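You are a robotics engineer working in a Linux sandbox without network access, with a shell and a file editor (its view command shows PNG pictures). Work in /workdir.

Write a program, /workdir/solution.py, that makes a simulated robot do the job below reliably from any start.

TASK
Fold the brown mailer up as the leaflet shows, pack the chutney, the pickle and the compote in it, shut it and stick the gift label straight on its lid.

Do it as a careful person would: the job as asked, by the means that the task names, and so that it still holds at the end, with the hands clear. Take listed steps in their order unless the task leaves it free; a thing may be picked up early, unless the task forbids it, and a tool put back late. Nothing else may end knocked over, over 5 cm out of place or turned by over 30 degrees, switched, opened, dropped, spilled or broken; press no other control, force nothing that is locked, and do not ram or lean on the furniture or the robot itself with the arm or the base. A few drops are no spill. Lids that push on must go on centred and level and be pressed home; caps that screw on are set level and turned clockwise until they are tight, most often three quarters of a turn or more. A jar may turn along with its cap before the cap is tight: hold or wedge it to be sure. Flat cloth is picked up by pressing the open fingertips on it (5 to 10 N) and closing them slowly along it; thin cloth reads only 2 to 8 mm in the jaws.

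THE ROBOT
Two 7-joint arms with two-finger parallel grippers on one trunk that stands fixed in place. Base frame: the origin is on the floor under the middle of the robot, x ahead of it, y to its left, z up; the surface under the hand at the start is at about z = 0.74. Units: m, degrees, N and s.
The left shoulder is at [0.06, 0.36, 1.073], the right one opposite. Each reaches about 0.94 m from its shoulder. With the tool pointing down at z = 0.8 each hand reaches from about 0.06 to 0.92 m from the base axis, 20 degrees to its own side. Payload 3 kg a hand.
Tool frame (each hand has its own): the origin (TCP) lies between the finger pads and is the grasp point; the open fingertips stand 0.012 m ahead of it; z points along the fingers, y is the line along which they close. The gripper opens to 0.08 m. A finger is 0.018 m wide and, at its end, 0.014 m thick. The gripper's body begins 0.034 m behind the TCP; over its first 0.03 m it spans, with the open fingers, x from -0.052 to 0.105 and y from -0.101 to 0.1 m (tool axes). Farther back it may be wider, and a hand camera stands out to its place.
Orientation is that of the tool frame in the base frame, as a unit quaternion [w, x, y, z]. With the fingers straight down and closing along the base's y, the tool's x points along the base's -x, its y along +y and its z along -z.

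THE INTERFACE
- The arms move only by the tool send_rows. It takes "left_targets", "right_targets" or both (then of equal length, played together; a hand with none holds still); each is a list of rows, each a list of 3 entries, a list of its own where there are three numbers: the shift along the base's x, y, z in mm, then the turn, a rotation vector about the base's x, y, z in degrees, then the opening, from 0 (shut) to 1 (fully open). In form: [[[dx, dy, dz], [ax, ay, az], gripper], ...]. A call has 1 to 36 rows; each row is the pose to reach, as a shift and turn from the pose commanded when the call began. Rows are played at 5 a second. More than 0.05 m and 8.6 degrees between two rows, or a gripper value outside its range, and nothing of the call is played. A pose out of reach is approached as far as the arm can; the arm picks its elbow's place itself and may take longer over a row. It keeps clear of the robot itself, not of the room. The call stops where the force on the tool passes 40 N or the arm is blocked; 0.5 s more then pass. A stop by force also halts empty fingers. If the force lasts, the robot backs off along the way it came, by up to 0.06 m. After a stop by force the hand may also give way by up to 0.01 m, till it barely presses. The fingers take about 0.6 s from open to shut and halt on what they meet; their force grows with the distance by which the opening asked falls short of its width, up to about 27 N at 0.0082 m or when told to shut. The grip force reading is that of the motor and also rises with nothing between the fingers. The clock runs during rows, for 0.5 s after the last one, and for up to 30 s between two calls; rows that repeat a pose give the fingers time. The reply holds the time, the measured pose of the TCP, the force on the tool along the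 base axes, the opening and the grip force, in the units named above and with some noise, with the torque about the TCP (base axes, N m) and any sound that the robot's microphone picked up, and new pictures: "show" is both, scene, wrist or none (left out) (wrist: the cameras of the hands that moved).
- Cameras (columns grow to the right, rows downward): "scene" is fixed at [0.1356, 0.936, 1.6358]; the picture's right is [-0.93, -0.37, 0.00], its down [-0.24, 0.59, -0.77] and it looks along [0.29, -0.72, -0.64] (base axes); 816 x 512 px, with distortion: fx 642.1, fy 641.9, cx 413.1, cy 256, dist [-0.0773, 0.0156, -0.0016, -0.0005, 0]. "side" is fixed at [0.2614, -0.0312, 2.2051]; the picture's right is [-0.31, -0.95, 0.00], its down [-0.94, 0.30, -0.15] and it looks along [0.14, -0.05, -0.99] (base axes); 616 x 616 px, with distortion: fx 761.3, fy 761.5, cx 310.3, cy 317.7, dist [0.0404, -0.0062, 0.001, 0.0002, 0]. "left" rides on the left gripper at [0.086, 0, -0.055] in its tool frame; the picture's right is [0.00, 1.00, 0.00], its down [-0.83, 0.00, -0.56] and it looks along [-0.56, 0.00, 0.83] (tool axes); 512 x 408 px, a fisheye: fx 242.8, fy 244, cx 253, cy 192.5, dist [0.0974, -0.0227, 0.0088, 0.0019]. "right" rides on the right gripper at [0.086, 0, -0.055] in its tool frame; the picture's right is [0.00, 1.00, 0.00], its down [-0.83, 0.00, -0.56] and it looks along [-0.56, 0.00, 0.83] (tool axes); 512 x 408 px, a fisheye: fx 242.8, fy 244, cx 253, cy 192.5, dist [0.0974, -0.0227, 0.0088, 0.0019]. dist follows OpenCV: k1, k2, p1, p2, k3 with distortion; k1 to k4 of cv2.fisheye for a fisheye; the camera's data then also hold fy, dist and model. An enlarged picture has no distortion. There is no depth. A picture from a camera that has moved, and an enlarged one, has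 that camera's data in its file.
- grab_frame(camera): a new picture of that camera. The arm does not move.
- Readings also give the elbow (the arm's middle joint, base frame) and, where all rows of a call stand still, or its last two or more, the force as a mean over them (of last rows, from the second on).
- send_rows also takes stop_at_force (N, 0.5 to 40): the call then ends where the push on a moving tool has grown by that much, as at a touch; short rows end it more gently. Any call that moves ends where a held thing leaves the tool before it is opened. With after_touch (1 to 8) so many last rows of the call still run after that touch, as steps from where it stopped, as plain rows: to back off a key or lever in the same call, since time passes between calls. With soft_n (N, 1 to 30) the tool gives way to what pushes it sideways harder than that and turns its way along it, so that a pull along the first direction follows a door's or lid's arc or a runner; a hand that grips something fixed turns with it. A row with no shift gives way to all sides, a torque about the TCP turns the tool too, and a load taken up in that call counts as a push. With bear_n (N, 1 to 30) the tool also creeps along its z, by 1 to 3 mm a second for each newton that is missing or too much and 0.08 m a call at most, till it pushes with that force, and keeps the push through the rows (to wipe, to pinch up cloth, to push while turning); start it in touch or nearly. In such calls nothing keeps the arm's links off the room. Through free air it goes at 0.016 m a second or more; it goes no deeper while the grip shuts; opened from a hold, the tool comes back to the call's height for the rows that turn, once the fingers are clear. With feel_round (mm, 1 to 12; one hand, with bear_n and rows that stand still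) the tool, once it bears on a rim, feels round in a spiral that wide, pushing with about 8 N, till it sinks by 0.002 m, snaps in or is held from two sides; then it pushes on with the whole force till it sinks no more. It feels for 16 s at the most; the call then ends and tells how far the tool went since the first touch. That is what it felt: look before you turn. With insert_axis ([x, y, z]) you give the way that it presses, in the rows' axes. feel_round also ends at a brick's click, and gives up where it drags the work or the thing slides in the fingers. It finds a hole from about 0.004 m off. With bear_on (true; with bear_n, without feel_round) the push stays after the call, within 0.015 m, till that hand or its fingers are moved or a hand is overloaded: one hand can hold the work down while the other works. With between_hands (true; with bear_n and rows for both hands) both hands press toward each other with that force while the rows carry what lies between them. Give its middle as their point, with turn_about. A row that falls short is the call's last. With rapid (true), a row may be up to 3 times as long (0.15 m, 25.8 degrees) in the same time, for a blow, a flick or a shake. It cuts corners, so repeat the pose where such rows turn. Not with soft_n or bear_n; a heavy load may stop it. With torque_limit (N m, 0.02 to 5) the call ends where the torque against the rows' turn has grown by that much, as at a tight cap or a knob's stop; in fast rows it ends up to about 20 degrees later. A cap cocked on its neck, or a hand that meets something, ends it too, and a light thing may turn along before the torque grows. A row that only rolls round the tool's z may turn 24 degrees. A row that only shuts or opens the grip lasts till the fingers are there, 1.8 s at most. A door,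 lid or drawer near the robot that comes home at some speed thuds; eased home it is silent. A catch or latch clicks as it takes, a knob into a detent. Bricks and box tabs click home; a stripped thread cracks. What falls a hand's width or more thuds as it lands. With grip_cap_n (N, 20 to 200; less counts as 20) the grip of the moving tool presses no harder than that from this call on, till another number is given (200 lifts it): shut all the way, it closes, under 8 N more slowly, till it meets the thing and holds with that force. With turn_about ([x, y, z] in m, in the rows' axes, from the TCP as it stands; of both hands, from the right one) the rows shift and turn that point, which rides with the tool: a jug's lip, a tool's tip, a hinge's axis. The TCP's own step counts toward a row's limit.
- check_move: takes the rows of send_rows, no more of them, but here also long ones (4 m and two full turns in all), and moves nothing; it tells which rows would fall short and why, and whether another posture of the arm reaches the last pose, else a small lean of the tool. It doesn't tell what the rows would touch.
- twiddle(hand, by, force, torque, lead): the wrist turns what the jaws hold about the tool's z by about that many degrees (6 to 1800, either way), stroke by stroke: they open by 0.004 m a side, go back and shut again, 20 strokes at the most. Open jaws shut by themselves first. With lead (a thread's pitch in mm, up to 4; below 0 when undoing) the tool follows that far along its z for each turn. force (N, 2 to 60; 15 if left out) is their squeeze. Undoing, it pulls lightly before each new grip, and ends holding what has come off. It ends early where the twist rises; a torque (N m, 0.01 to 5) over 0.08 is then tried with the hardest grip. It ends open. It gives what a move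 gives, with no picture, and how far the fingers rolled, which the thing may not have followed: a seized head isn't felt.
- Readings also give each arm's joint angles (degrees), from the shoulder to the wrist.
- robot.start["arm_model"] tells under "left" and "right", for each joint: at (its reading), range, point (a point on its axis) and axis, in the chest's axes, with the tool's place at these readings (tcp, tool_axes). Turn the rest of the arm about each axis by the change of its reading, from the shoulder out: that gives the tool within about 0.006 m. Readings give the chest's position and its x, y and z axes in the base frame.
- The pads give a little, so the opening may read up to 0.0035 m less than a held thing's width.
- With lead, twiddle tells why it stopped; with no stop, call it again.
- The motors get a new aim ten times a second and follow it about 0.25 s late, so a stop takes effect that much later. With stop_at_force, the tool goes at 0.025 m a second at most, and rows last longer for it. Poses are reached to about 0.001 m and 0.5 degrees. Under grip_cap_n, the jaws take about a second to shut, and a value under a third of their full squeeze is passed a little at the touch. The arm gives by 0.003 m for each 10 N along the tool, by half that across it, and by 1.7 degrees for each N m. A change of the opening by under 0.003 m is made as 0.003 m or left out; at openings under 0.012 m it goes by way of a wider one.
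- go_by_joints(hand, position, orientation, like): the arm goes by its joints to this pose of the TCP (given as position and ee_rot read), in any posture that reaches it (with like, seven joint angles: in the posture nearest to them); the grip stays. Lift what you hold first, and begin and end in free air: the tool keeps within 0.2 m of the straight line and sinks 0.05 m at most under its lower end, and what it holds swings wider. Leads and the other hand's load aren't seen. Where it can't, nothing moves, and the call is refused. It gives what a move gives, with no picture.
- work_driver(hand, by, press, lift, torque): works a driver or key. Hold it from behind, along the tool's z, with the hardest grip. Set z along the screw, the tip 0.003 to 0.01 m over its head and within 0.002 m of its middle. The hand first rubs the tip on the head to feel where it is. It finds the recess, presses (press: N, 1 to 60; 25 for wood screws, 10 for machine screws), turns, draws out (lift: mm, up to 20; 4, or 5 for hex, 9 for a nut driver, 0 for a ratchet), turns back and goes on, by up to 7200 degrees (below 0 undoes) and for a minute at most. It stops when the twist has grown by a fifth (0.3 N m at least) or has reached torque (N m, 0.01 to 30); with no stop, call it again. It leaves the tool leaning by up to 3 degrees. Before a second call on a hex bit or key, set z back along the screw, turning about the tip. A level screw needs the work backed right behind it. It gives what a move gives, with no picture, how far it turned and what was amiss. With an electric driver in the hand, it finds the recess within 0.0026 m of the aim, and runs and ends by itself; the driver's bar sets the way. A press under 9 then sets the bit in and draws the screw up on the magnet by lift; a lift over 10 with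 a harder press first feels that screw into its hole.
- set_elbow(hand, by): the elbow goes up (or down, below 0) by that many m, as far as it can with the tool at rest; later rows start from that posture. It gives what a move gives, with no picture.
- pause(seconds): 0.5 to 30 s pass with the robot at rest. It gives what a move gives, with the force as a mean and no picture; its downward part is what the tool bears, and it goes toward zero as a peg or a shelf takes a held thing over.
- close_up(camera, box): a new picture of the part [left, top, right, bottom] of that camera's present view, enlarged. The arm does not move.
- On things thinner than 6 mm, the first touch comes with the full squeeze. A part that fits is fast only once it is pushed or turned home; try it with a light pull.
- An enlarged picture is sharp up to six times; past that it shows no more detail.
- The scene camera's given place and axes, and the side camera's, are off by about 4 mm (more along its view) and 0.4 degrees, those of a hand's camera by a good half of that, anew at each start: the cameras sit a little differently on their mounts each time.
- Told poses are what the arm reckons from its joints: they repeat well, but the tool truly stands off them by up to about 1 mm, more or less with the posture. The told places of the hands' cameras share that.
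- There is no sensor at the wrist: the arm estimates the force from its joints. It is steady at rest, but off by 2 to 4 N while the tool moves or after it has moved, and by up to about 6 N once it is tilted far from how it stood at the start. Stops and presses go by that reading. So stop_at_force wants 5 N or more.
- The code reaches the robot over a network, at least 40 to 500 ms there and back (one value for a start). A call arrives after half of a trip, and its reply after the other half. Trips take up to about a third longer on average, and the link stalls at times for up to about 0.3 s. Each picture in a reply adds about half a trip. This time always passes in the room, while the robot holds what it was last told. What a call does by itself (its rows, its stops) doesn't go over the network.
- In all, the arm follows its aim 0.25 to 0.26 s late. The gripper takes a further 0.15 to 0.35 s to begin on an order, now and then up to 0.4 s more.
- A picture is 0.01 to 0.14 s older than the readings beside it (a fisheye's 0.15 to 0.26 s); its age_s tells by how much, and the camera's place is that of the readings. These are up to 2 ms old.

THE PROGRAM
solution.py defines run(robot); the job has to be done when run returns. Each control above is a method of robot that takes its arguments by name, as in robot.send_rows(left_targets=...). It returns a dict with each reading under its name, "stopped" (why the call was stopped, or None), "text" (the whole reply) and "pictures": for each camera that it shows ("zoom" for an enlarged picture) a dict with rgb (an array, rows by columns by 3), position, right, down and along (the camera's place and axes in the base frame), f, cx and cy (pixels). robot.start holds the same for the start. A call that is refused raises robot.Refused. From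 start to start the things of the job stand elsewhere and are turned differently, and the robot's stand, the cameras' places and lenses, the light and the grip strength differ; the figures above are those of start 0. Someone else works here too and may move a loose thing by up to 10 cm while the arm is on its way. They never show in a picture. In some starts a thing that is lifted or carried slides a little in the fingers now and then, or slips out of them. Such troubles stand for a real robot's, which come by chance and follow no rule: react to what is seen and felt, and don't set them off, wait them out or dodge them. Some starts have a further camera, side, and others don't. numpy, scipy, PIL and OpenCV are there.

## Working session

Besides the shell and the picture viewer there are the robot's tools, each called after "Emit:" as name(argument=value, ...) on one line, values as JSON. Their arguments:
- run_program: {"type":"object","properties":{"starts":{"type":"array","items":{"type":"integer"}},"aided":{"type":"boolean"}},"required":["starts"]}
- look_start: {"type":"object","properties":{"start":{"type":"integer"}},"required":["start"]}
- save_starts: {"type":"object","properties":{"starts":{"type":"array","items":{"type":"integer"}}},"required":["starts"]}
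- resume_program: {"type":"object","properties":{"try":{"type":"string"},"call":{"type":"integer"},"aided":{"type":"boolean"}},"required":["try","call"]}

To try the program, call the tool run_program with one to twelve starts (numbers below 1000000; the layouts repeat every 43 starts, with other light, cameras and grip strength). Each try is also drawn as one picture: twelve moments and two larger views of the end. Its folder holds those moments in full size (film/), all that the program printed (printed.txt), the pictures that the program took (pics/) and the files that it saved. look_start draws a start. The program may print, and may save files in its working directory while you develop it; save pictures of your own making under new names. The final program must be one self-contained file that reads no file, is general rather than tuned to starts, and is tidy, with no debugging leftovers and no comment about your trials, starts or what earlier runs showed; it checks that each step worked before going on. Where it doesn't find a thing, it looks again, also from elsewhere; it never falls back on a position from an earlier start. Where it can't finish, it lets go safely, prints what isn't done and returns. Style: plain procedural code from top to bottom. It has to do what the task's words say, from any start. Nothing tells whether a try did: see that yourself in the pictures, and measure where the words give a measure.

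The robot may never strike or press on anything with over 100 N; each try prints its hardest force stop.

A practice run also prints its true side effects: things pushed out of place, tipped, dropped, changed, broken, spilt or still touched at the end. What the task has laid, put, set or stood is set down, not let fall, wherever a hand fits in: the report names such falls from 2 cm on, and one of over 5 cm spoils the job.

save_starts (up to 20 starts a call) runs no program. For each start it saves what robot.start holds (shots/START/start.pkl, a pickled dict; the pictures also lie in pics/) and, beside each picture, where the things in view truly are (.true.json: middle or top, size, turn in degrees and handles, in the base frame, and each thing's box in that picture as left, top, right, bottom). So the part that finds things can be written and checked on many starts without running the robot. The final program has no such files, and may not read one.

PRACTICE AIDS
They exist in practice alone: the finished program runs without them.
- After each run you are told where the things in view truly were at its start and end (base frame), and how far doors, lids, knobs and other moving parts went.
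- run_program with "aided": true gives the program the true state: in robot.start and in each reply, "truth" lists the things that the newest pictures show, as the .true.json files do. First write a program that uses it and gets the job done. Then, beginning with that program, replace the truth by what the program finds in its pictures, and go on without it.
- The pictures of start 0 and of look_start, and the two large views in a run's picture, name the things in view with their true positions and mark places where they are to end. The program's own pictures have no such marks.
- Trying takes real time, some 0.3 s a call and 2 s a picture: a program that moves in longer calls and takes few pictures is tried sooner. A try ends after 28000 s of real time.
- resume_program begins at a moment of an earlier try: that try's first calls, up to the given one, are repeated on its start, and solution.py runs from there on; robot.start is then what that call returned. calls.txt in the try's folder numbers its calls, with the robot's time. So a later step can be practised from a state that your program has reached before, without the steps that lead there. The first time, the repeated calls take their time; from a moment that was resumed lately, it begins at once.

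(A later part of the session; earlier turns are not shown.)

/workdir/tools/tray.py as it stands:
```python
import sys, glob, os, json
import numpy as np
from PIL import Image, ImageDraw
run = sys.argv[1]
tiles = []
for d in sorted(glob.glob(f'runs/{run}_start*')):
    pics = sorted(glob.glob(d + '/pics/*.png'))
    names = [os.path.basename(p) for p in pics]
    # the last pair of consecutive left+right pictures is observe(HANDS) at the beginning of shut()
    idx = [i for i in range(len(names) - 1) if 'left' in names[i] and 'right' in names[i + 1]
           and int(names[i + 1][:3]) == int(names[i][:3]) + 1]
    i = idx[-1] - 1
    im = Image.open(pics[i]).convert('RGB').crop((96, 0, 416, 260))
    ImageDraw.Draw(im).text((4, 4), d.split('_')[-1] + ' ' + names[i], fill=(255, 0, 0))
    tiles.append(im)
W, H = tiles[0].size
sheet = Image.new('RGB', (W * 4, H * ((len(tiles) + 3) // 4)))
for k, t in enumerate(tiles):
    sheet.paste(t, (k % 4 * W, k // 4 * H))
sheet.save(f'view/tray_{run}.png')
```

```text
truly, at the start (base frame, m): brown mailer middle [0.456, -0.024, 0.741], turned -116.0 degrees; chutney middle [0.666, 0.274, 0.762], turned 35.0 degrees; brown mailer inside top [0.459, -0.026, 0.743], turned -116.0 degrees; pickle middle [0.336, 0.211, 0.762], turned -85.0 degrees; compote middle [0.658, 0.132, 0.762], turned 133.0 degrees; gift label middle [0.673, -0.348, 0.815], turned -129.0 degrees; brown mailer right back ear middle [0.487, -0.189, 0.741], turned to 0.0 degrees (shut 90.0, open 0.0); brown mailer right lid wing middle [0.583, -0.223, 0.741], turned to 0.0 degrees (shut 90.0, open 0.0); brown mailer right outer wall middle [0.393, -0.153, 0.741], turned to 0.0 degrees (shut 90.0, open 0.0); brown mailer lid middle [0.636, -0.112, 0.741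], turned to -0.0 degrees (shut 90.0, open 0.0); brown mailer back wall middle [0.547, -0.069, 0.741], turned to -0.0 degrees (shut 90.0, open 0.0); brown mailer right wall top middle [0.377, -0.187, 0.741], turned to 0.0 degrees (shut 90.0, open 0.0); label feeder middle [0.693, -0.365, 0.777], turned -129.0 degrees; brown mailer right inner wall middle [0.361, -0.221, 0.741], turned to 0.0 degrees (shut 90.0, open 0.0); brown mailer left inner wall middle [0.551, 0.172, 0.741], turned to 0.0 degrees (shut 90.0, open 0.0); brown mailer tuck flap middle [0.722, -0.154, 0.741], turned to -0.0 degrees (shut 90.0, open 0.0)
truly, at the end (base frame, m): brown mailer middle [0.459, 0.021, 0.741], turned -89.0 degrees; chutney middle [0.489, 0.027, 0.765], turned 37.0 degrees; brown mailer inside top [0.463, 0.021, 0.743], turned -89.0 degrees; pickle middle [0.432, 0.079, 0.765], turned -79.0 degrees; compote middle [0.436, -0.01, 0.765], turned 134.0 degrees; gift label middle [0.461, 0.0, 0.81], turned -89.0 degrees; brown mailer lid middle [0.459, 0.021, 0.808], turned to 91.5 degrees (shut 90.0, open 0.0); brown mailer back wall middle [0.525, 0.023, 0.776], turned to 90.6 degrees (shut 90.0, open 0.0); brown mailer right wall top middle [0.461, -0.084, 0.811], turned to 88.0 degrees (shut 90.0, open 0.0); brown mailer left wall top middle [0.456, 0.126, 0.811], turned to 86.8 degrees (shut 90.0, open 0.0); brown mailer right lid wing middle [0.462, -0.074, 0.782], turned to 94.2 degrees (shut 90.0, open 0.0); brown mailer left lid wing middle [0.457, 0.117, 0.782], turned to 93.3 degrees (shut 90.0, open 0.0); brown mailer tuck flap middle [0.395, 0.02, 0.775], turned to 88.1 degrees (shut 90.0, open 0.0); brown mailer front wall middle [0.392, 0.02, 0.776], turned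 to 89.4 degrees (shut 90.0, open 0.0); brown mailer right inner wall middle [0.461, -0.08, 0.777], turned to 91.4 degrees (shut 90.0, open 0.0); brown mailer left inner wall middle [0.456, 0.122, 0.777], turned to 92.6 degrees (shut 90.0, open 0.0)
truly, parts that move: brown mailer right back ear turns from 90 (shut) to 0 (open) degrees: 0 at the start, 0 to 172 on the way, 89.6 at the end; brown mailer right lid wing turns from 90 (shut) to 0 (open) degrees: 0 at the start, -6.7 to 172 on the way, 94.2 at the end; brown mailer right outer wall turns from 90 (shut) to 0 (open) degrees: 0 at the start, 0 to 90.4 on the way, 89.6 at the end; brown mailer lid turns from 90 (shut) to 0 (open) degrees: -0 at the start, -1 to 91.5 on the way, 91.5 at the end; brown mailer back wall turns from 90 (shut) to 0 (open) degrees: -0 at the start, -0 to 92 on the way, 90.6 at the end; brown mailer right wall top turns from 90 (shut) to 0 (open) degrees: 0 at the start, -0.2 to 89.3 on the way, 88 at the end; brown mailer right inner wall turns from 90 (shut) to 0 (open) degrees: 0 at the start, 0 to 140 on the way, 91.4 at the end; brown mailer left inner wall turns from 90 (shut) to 0 (open) degrees: 0 at the start, 0 to 140.4 on the way, 92.6 at the end
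The mailer is folded, packed, shut and labelled.

start 459: the program ran to its end; ended at 1041 s after 521 calls; force stops 1, the hardest at 40 N; side effects: none; picture: runs/132_start459/film.png
truly, at the start (base frame, m): brown mailer middle [0.514, 0.015, 0.741], turned -94.0 degrees; chutney middle [0.437, 0.376, 0.762], turned -111.0 degrees; brown mailer inside top [0.518, 0.014, 0.743], turned -94.0 degrees; pickle middle [0.57, 0.355, 0.762], turned -177.0 degrees; compote middle [0.664, 0.258, 0.762], turned 36.0 degrees; gift label middle [0.757, -0.349, 0.815], turned -102.0 degrees; brown mailer right outer wall middle [0.503, -0.128, 0.741], turned to 0.0 degrees (shut 90.0, open 0.0); brown mailer right front ear middle [0.404, -0.112, 0.741], turned to -0.0 degrees (shut 90.0, open 0.0); brown mailer right wall top middle [0.5, -0.166, 0.741], turned to 0.0 degrees (shut 90.0, open 0.0); brown mailer front wall middle [0.413, 0.022, 0.741], turned to 0.0 degrees (shut 90.0, open 0.0); brown mailer right inner wall middle [0.497, -0.203, 0.741], turned to 0.0 degrees (shut 90.0, open 0.0); brown mailer right back ear middle [0.603, -0.128, 0.741], turned to 0.0 degrees (shut 90.0, open 0.0); brown mailer back wall middle [0.615, 0.007, 0.741], turned to -0.0 degrees (shut 90.0, open 0.0); brown mailer right lid wing middle [0.705, -0.124, 0.741], turned to 0.0 degrees (shut 90.0, open 0.0); brown mailer left outer wall middle [0.525, 0.157, 0.741], turned to 0.0 degrees (shut 90.0, open 0.0); brown mailer left front ear middle [0.425, 0.157, 0.741], turned to -0.0 degrees (shut 90.0, open 0.0)
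truly, at the end (base frame, m): brown mailer middle [0.461, 0.016, 0.741], turned -88.0 degrees; chutney middle [0.49, 0.021, 0.765], turned -108.0 degrees; brown mailer inside top [0.465, 0.016, 0.743], turned -88.0 degrees; pickle middle [0.434, 0.074, 0.765], turned -173.0 degrees; compote middle [0.439, -0.014, 0.765], turned 38.0 degrees; gift label middle [0.462, -0.004, 0.81], turned -88.0 degrees; brown mailer lid middle [0.462, 0.016, 0.808], turned to 91.5 degrees (shut 90.0, open 0.0); brown mailer back wall middle [0.527, 0.019, 0.776], turned to 90.6 degrees (shut 90.0, open 0.0); brown mailer right wall top middle [0.464, -0.089, 0.811], turned to 88.1 degrees (shut 90.0, open 0.0); brown mailer left wall top middle [0.457, 0.121, 0.811], turned to 86.2 degrees (shut 90.0, open 0.0); brown mailer right lid wing middle [0.465, -0.079, 0.782], turned to 94.5 degrees (shut 90.0, open 0.0); brown mailer left lid wing middle [0.458, 0.112, 0.782], turned to 93.4 degrees (shut 90.0, open 0.0); brown mailer tuck flap middle [0.397, 0.014, 0.775], turned to 88.1 degrees (shut 90.0, open 0.0); brown mailer front wall middle [0.394, 0.014, 0.776], turned to 89.4 degrees (shut 90.0, open 0.0); brown mailer right inner wall middle [0.464, -0.085, 0.777], turned to 91.3 degrees (shut 90.0, open 0.0); brown mailer left inner wall middle [0.457, 0.118, 0.777], turned to 93.2 degrees (shut 90.0, open 0.0)
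truly, parts that move: brown mailer right outer wall turns from 90 (shut) to 0 (open) degrees: 0 at the start, 0 to 90.4 on the way, 89.6 at the end; brown mailer right front ear turns from 90 (shut) to 0 (open) degrees: -0 at the start, -0 to 172 on the way, 89.6 at the end; brown mailer right wall top turns from 90 (shut) to 0 (open) degrees: 0 at the start, -0.3 to 89.4 on the way, 88.1 at the end; brown mailer front wall turns from 90 (shut) to 0 (open) degrees: 0 at the start, 0 to 89.7 on the way, 89.4 at the end; brown mailer right inner wall turns from 90 (shut) to 0 (open) degrees: 0 at the start, 0 to 140.1 on the way, 91.3 at the end; brown mailer right back ear turns from 90 (shut) to 0 (open) degrees: 0 at the start, 0 to 172 on the way, 89.6 at the end; brown mailer back wall turns from 90 (shut) to 0 (open) degrees: -0 at the start, -0 to 91.7 on the way, 90.6 at the end; brown mailer right lid wing turns from 90 (shut) to 0 (open) degrees: 0 at the start, -3.7 to 172 on the way, 94.5 at the end
The mailer is folded, packed, shut and labelled.
```

```bash
cd /workdir
cat src/dbg.py; ls src
```

```text
# ================================================================ DEV ONLY
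import pickle, json, glob, time as _time
np.set_printoptions(precision=1, suppress=True, linewidth=220)
D={'n':0,'truth':{}}; JARS=('chutney','pickle','compote')
_command=command
def command(name,**k):
    D['n']+=1
    try: r=_command(name,**k)
    except Exception as e: print('  REFUSED',D['n'],name,str(e)[:200]); raise
    if 'truth' in r:
        t=r['truth']; t=t['things'] if isinstance(t,dict) else t; D['truth']={x['name']:x for x in t}
    if name in('send_rows','go_by_joints','pause'):
        for l in r['text'].split('\n'):
            if l.startswith('heard'): print('  SOUND',D['n'],l)
            if 'out of reach' in l: print('  SHORT',D['n'],l[:160])
        if r['stopped']: print('  STOP',D['n'],r['stopped'][:100])
    return r
_make_view=make_view
def make_view(hand,picture):
    v=_make_view(hand,picture); v['n']=D['n']
    pickle.dump({'hand':hand,'pic':picture,'truth':D['truth'],'S':{k:S[k] for k in('place','folds','mount','white')}},open(f"view{D['n']:03d}{hand[0]}.pkl",'wb'))
    return v
TN={'back':'back wall','front':'front wall','lid':'lid','tuck':'tuck flap'}
for _h in HANDS: TN.update({_h+' back ear':_h+' back ear',_h+' front ear':_h+' front ear',_h+' outer':_h+' outer wall',_h+' ridge':_h+' wall top',_h+' inner':_h+' inner wall',_h+' wing':_h+' lid wing'})
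def tfolds(): return {k:D['truth']['brown mailer '+n]['now'] for k,n in TN.items() if 'brown mailer '+n in D['truth']}
def tplace():
    t=D['truth']; A=[];B=[]
    piv={'':(0,0),' back wall':(66.5,0),' front wall':(-66.5,0),' left outer wall':(0,108.4),' right outer wall':(0,-108.4)}
    flat={' lid':(135.4,0),' tuck flap':(265.2,0),' left wall top':(0,177.4),' right wall top':(0,-177.4),' left inner wall':(0,184.2),' right inner wall':(0,-184.2),' left back ear':(101.7,105),' right back ear':(101.7,-105),' left front ear':(-101.7,105),' right front ear':(-101.7,-105),' left lid wing':(198.7,97),' right lid wing':(198.7,-97)}
    for n,p in {**piv,**flat}.items():
        x=t.get('brown mailer'+n)
        if x is None: continue
        q=x.get('pivot',x['centre'])
        if n in flat and q[2]>0.7425: continue
        A.append(p); B.append(np.array(q[:2])*1000)
    m=t.get('brown mailer')
    if len(A)<2 and not m: return None
    A=np.array(A,float); B=np.array(B); a=A-A.mean(0); b=B-B.mean(0); sn=(a[:,0]*b[:,1]-a[:,1]*b[:,0]).sum(); cs=(a*b).sum()
    if m: sn+=3000*sin(m['yaw']+90); cs+=3000*cos(m['yaw']+90)
    yaw=np.degrees(np.arctan2(sn,cs))
    return np.r_[B.mean(0)-rz(yaw)[:2,:2]@A.mean(0),yaw]
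def ab(n): return ''.join(w[0] for w in n.split()) if ' ' in n else n[0].upper()
def elbows(): return [round(swivel(h,arm_chain(h,S['last'][h+'_joint angles'])[2])) for h in HANDS]
def others(tag):
    names=JARS if 'jar' in tag else ('gift label',) if 'label' in tag else ()
    tp=tplace(); tp=S['place'] if tp is None else tp
    return [f"{n[:4]}{to_box(np.array(t['centre'])*1000,tp).round()}"+(f"t{t['tilt']}" if t.get('tilt') else '')+(f" yaw{(t['yaw']-tp[2])%180-90:.0f} z{np.array(t['foot_top_z'])*1000-740}" if n[0]=='g' else '') for n,t in D['truth'].items() if n in names]
def note(tag,*more):
    tp=tplace(); tf=tfolds()
    fs=' '.join(f"{ab(k)}={v:.0f}"+(f"/{tf[k]:.0f}" if k in tf and abs(tf[k]-v)>1.5 else '') for k,v in S['folds'].items() if (abs(v)>1.5 and abs(v-90.5)>2.5) or abs(tf.get(k,v)-v)>2.5)
    print(f"[{D['n']} {S['last']['time_s']:.0f}s] {tag}",*more,'|',S['place'] if tp is None else S['place']-tp,fs,'| F',force('left').round(),force('right').round(),'sw',elbows(),*others(tag))
import builtins, copy, traceback, functools
LOG=open("log.txt","w") if "OFFLINE" not in globals() else None
def print(*a,**k): builtins.print(*a,**k,file=LOG,flush=True)
def traced(name,extra=lambda r:''):
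    f=globals()[name]
    def g(*a,**k):
        r=f(*a,**k); note(name,*[x for x in a if isinstance(x,(str,list,tuple))][:3],extra(r)); return r
    g.__name__=name; globals()[name]=g
_fit=fit_mailer
def fit_mailer(*a,**k):
    r=_fit(*a,**k)
    D['fit']=r[3],r[4]
    if r[4]<0.8: print('   fit',r[3],round(r[4],2),r[0])
    return r
for _n in ('pick_jar','carry_jar','set_jar_down','slide_blank','lift_flap','bend_flap','raise_wall','hold_both_walls','raise_side_wall','roll_in','latch','hold_left_ridge','choose_workplace','shift_tray','jars_in_box','push_jar','clamp_wing','release_wing','straighten_wing','hold_tuck_flap','bend_tuck_flap','lower_lid','spot_label','label_drift','choose_swing','peel_label','lay_label','label_on_lid','press_label'): traced(_n,lambda r:'' if r is None else r)
traced('observe',lambda r:'%d %.2f'%D['fit'])
for _n in globals().get('TRACE',()): traced(_n)
_mb=move_both
def move_both(paths,*a,**k):
    r=_mb(paths,*a,**k)
    if D.get('verbose') or not r:
        tf=tfolds(); print('    mv',D['n'],*[f"{h[0]}{tip_of(h)} g{gap(h):.1f} F{force(h).round()}" for h in paths],' '.join(f'{ab(k)}={v:.0f}' for k,v in tf.items() if abs(v)>1.5 and abs(v-90.5)>2.5))
    return r
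def run(robot):
    first=0
    if robot.start['time_s']>0:
        best=(1e9,)
        for f in sorted(glob.glob('/workdir/runs/*/stage*.pkl')):
            d=pickle.load(open(f,'rb')); l=d['S']['last']
            e=abs(l['time_s']-robot.start['time_s'])*.3+sum(1000*np.linalg.norm(np.subtract(l[h+'_position'],robot.start[h+'_position'])) for h in HANDS)
            if e<=best[0]: best=(e,f,d)
        builtins.print('resume',best[:2]); S.update({'clicks':0,'carrier':None,'shoulder':{'left':vec(60,360),'right':vec(60,-360)},**best[2]['S']},robot=robot,last=robot.start); first=best[2]['i']; D['n']=best[2]['n']
    else: start_up(robot)
    try:
        for i,step in list(enumerate(STEPS))[first:]:
            pickle.dump({'i':i,'n':D['n'],'S':{k:({a:b for a,b in v.items() if a!='pictures'} if k=='last' else v) for k,v in S.items() if k!='robot'}},open(f'stage{i}.pkl','wb'))
            print('== STAGE',i,step.__name__,'after call',D['n']); step()
        builtins.print('DONE')
    except Exception as e:
        print(traceback.format_exc()); builtins.print('FAILED in',step.__name__,repr(e)[:200]); let_go()
    for c in ('scene','side'):
        try: cv2.imwrite(f'end_{c}.png',command('grab_frame',camera=c)['pictures'][c]['rgb'][:,:,::-1])
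        except Exception: pass
    note('end')
def restore_at(robot,run_name,call,keep=None):
    """dev: state for resume_program at any call of a run"""
    ds=[pickle.load(open(f,'rb')) for f in glob.glob(f'/workdir/runs/{run_name}/stage*.pkl')]
    d=max((d for d in ds if d['n']<=call),key=lambda d:d['n']); S.update({'clicks':0,'carrier':None,'shoulder':{'left':vec(60,360),'right':vec(60,-360)},**d['S']},robot=robot,last=robot.start); D['n']=call
    vs=[f for f in sorted(glob.glob(f'/workdir/runs/{run_name}/view*.pkl')) if d['n']<int(f[-8:-5])<=call]
    if vs: S.update(pickle.load(open(vs[-1],'rb'))['S'])
    if d['n']<call:
        for h in HANDS:
            if h!=keep: S[h]=(*measured(h),gap(h))
    command('pause',seconds=0.5)
def tab(hand):
    tf=tfolds(); o,r,i=(tf.get(hand+' '+n,np.nan) for n in('outer','ridge','inner'))
    return (vec(108.5,1.5)+69*along(o)+6.8*along(o+r)+69.3*along(o+r+i)).round(1),o,r,i
def wall_state(tag,hand):
    tp=tplace(); tf=tfolds(); p,R=measured(hand); g=gap(hand); s=SIDE[hand]
    tp=S['place'] if tp is None else tp
    a=to_box(p+R@vec(0,-s*g/2,12),tp); t=tab(hand)
    print(f"  {D['n']} {tag} A y{a[1]*s:.1f} z{a[2]:.1f} g{g:.1f}/{S[hand][2]:.0f} F{force(hand)[1]*s:.0f},{force(hand)[2]:.0f} tab{t[0]} o{t[1]:.1f} r{t[2]:.1f} box{(tp-S['place'])[1]*s:.1f},{(tp-S['place'])[2]:.1f} dy{(to_box(S[hand][0])-to_box(p))[1]*s:.1f} e{tf.get(hand+' front ear',0):.0f},{tf.get(hand+' back ear',0):.0f} H{force(OTHER[hand])[2]:.0f}")
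_mb2=move_both
def move_both(paths,*a,**k):
    r=_mb2(paths,*a,**k)
    if D.get('wall'): wall_state('',D['wall'])
    return r
_c2=command
def command(name,**k):
    r=_c2(name,**k)
    if name=='pause' and D.get('wall'): wall_state('wait',D['wall'])
    return r
dbg.py
p0_base.py
p1_model.py
p2_vision.py
p2b_things.py
p3_robot.py
p4_place.py
p5_clear.py
p6_fold.py
p7_pack.py
p8_label.py
p9_run.py
x_drag.py
x_hold.py
x_label.py
x_latch.py
x_prong.py
x_room.py
x_scan.py
x_slide.py
x_survey.py
```

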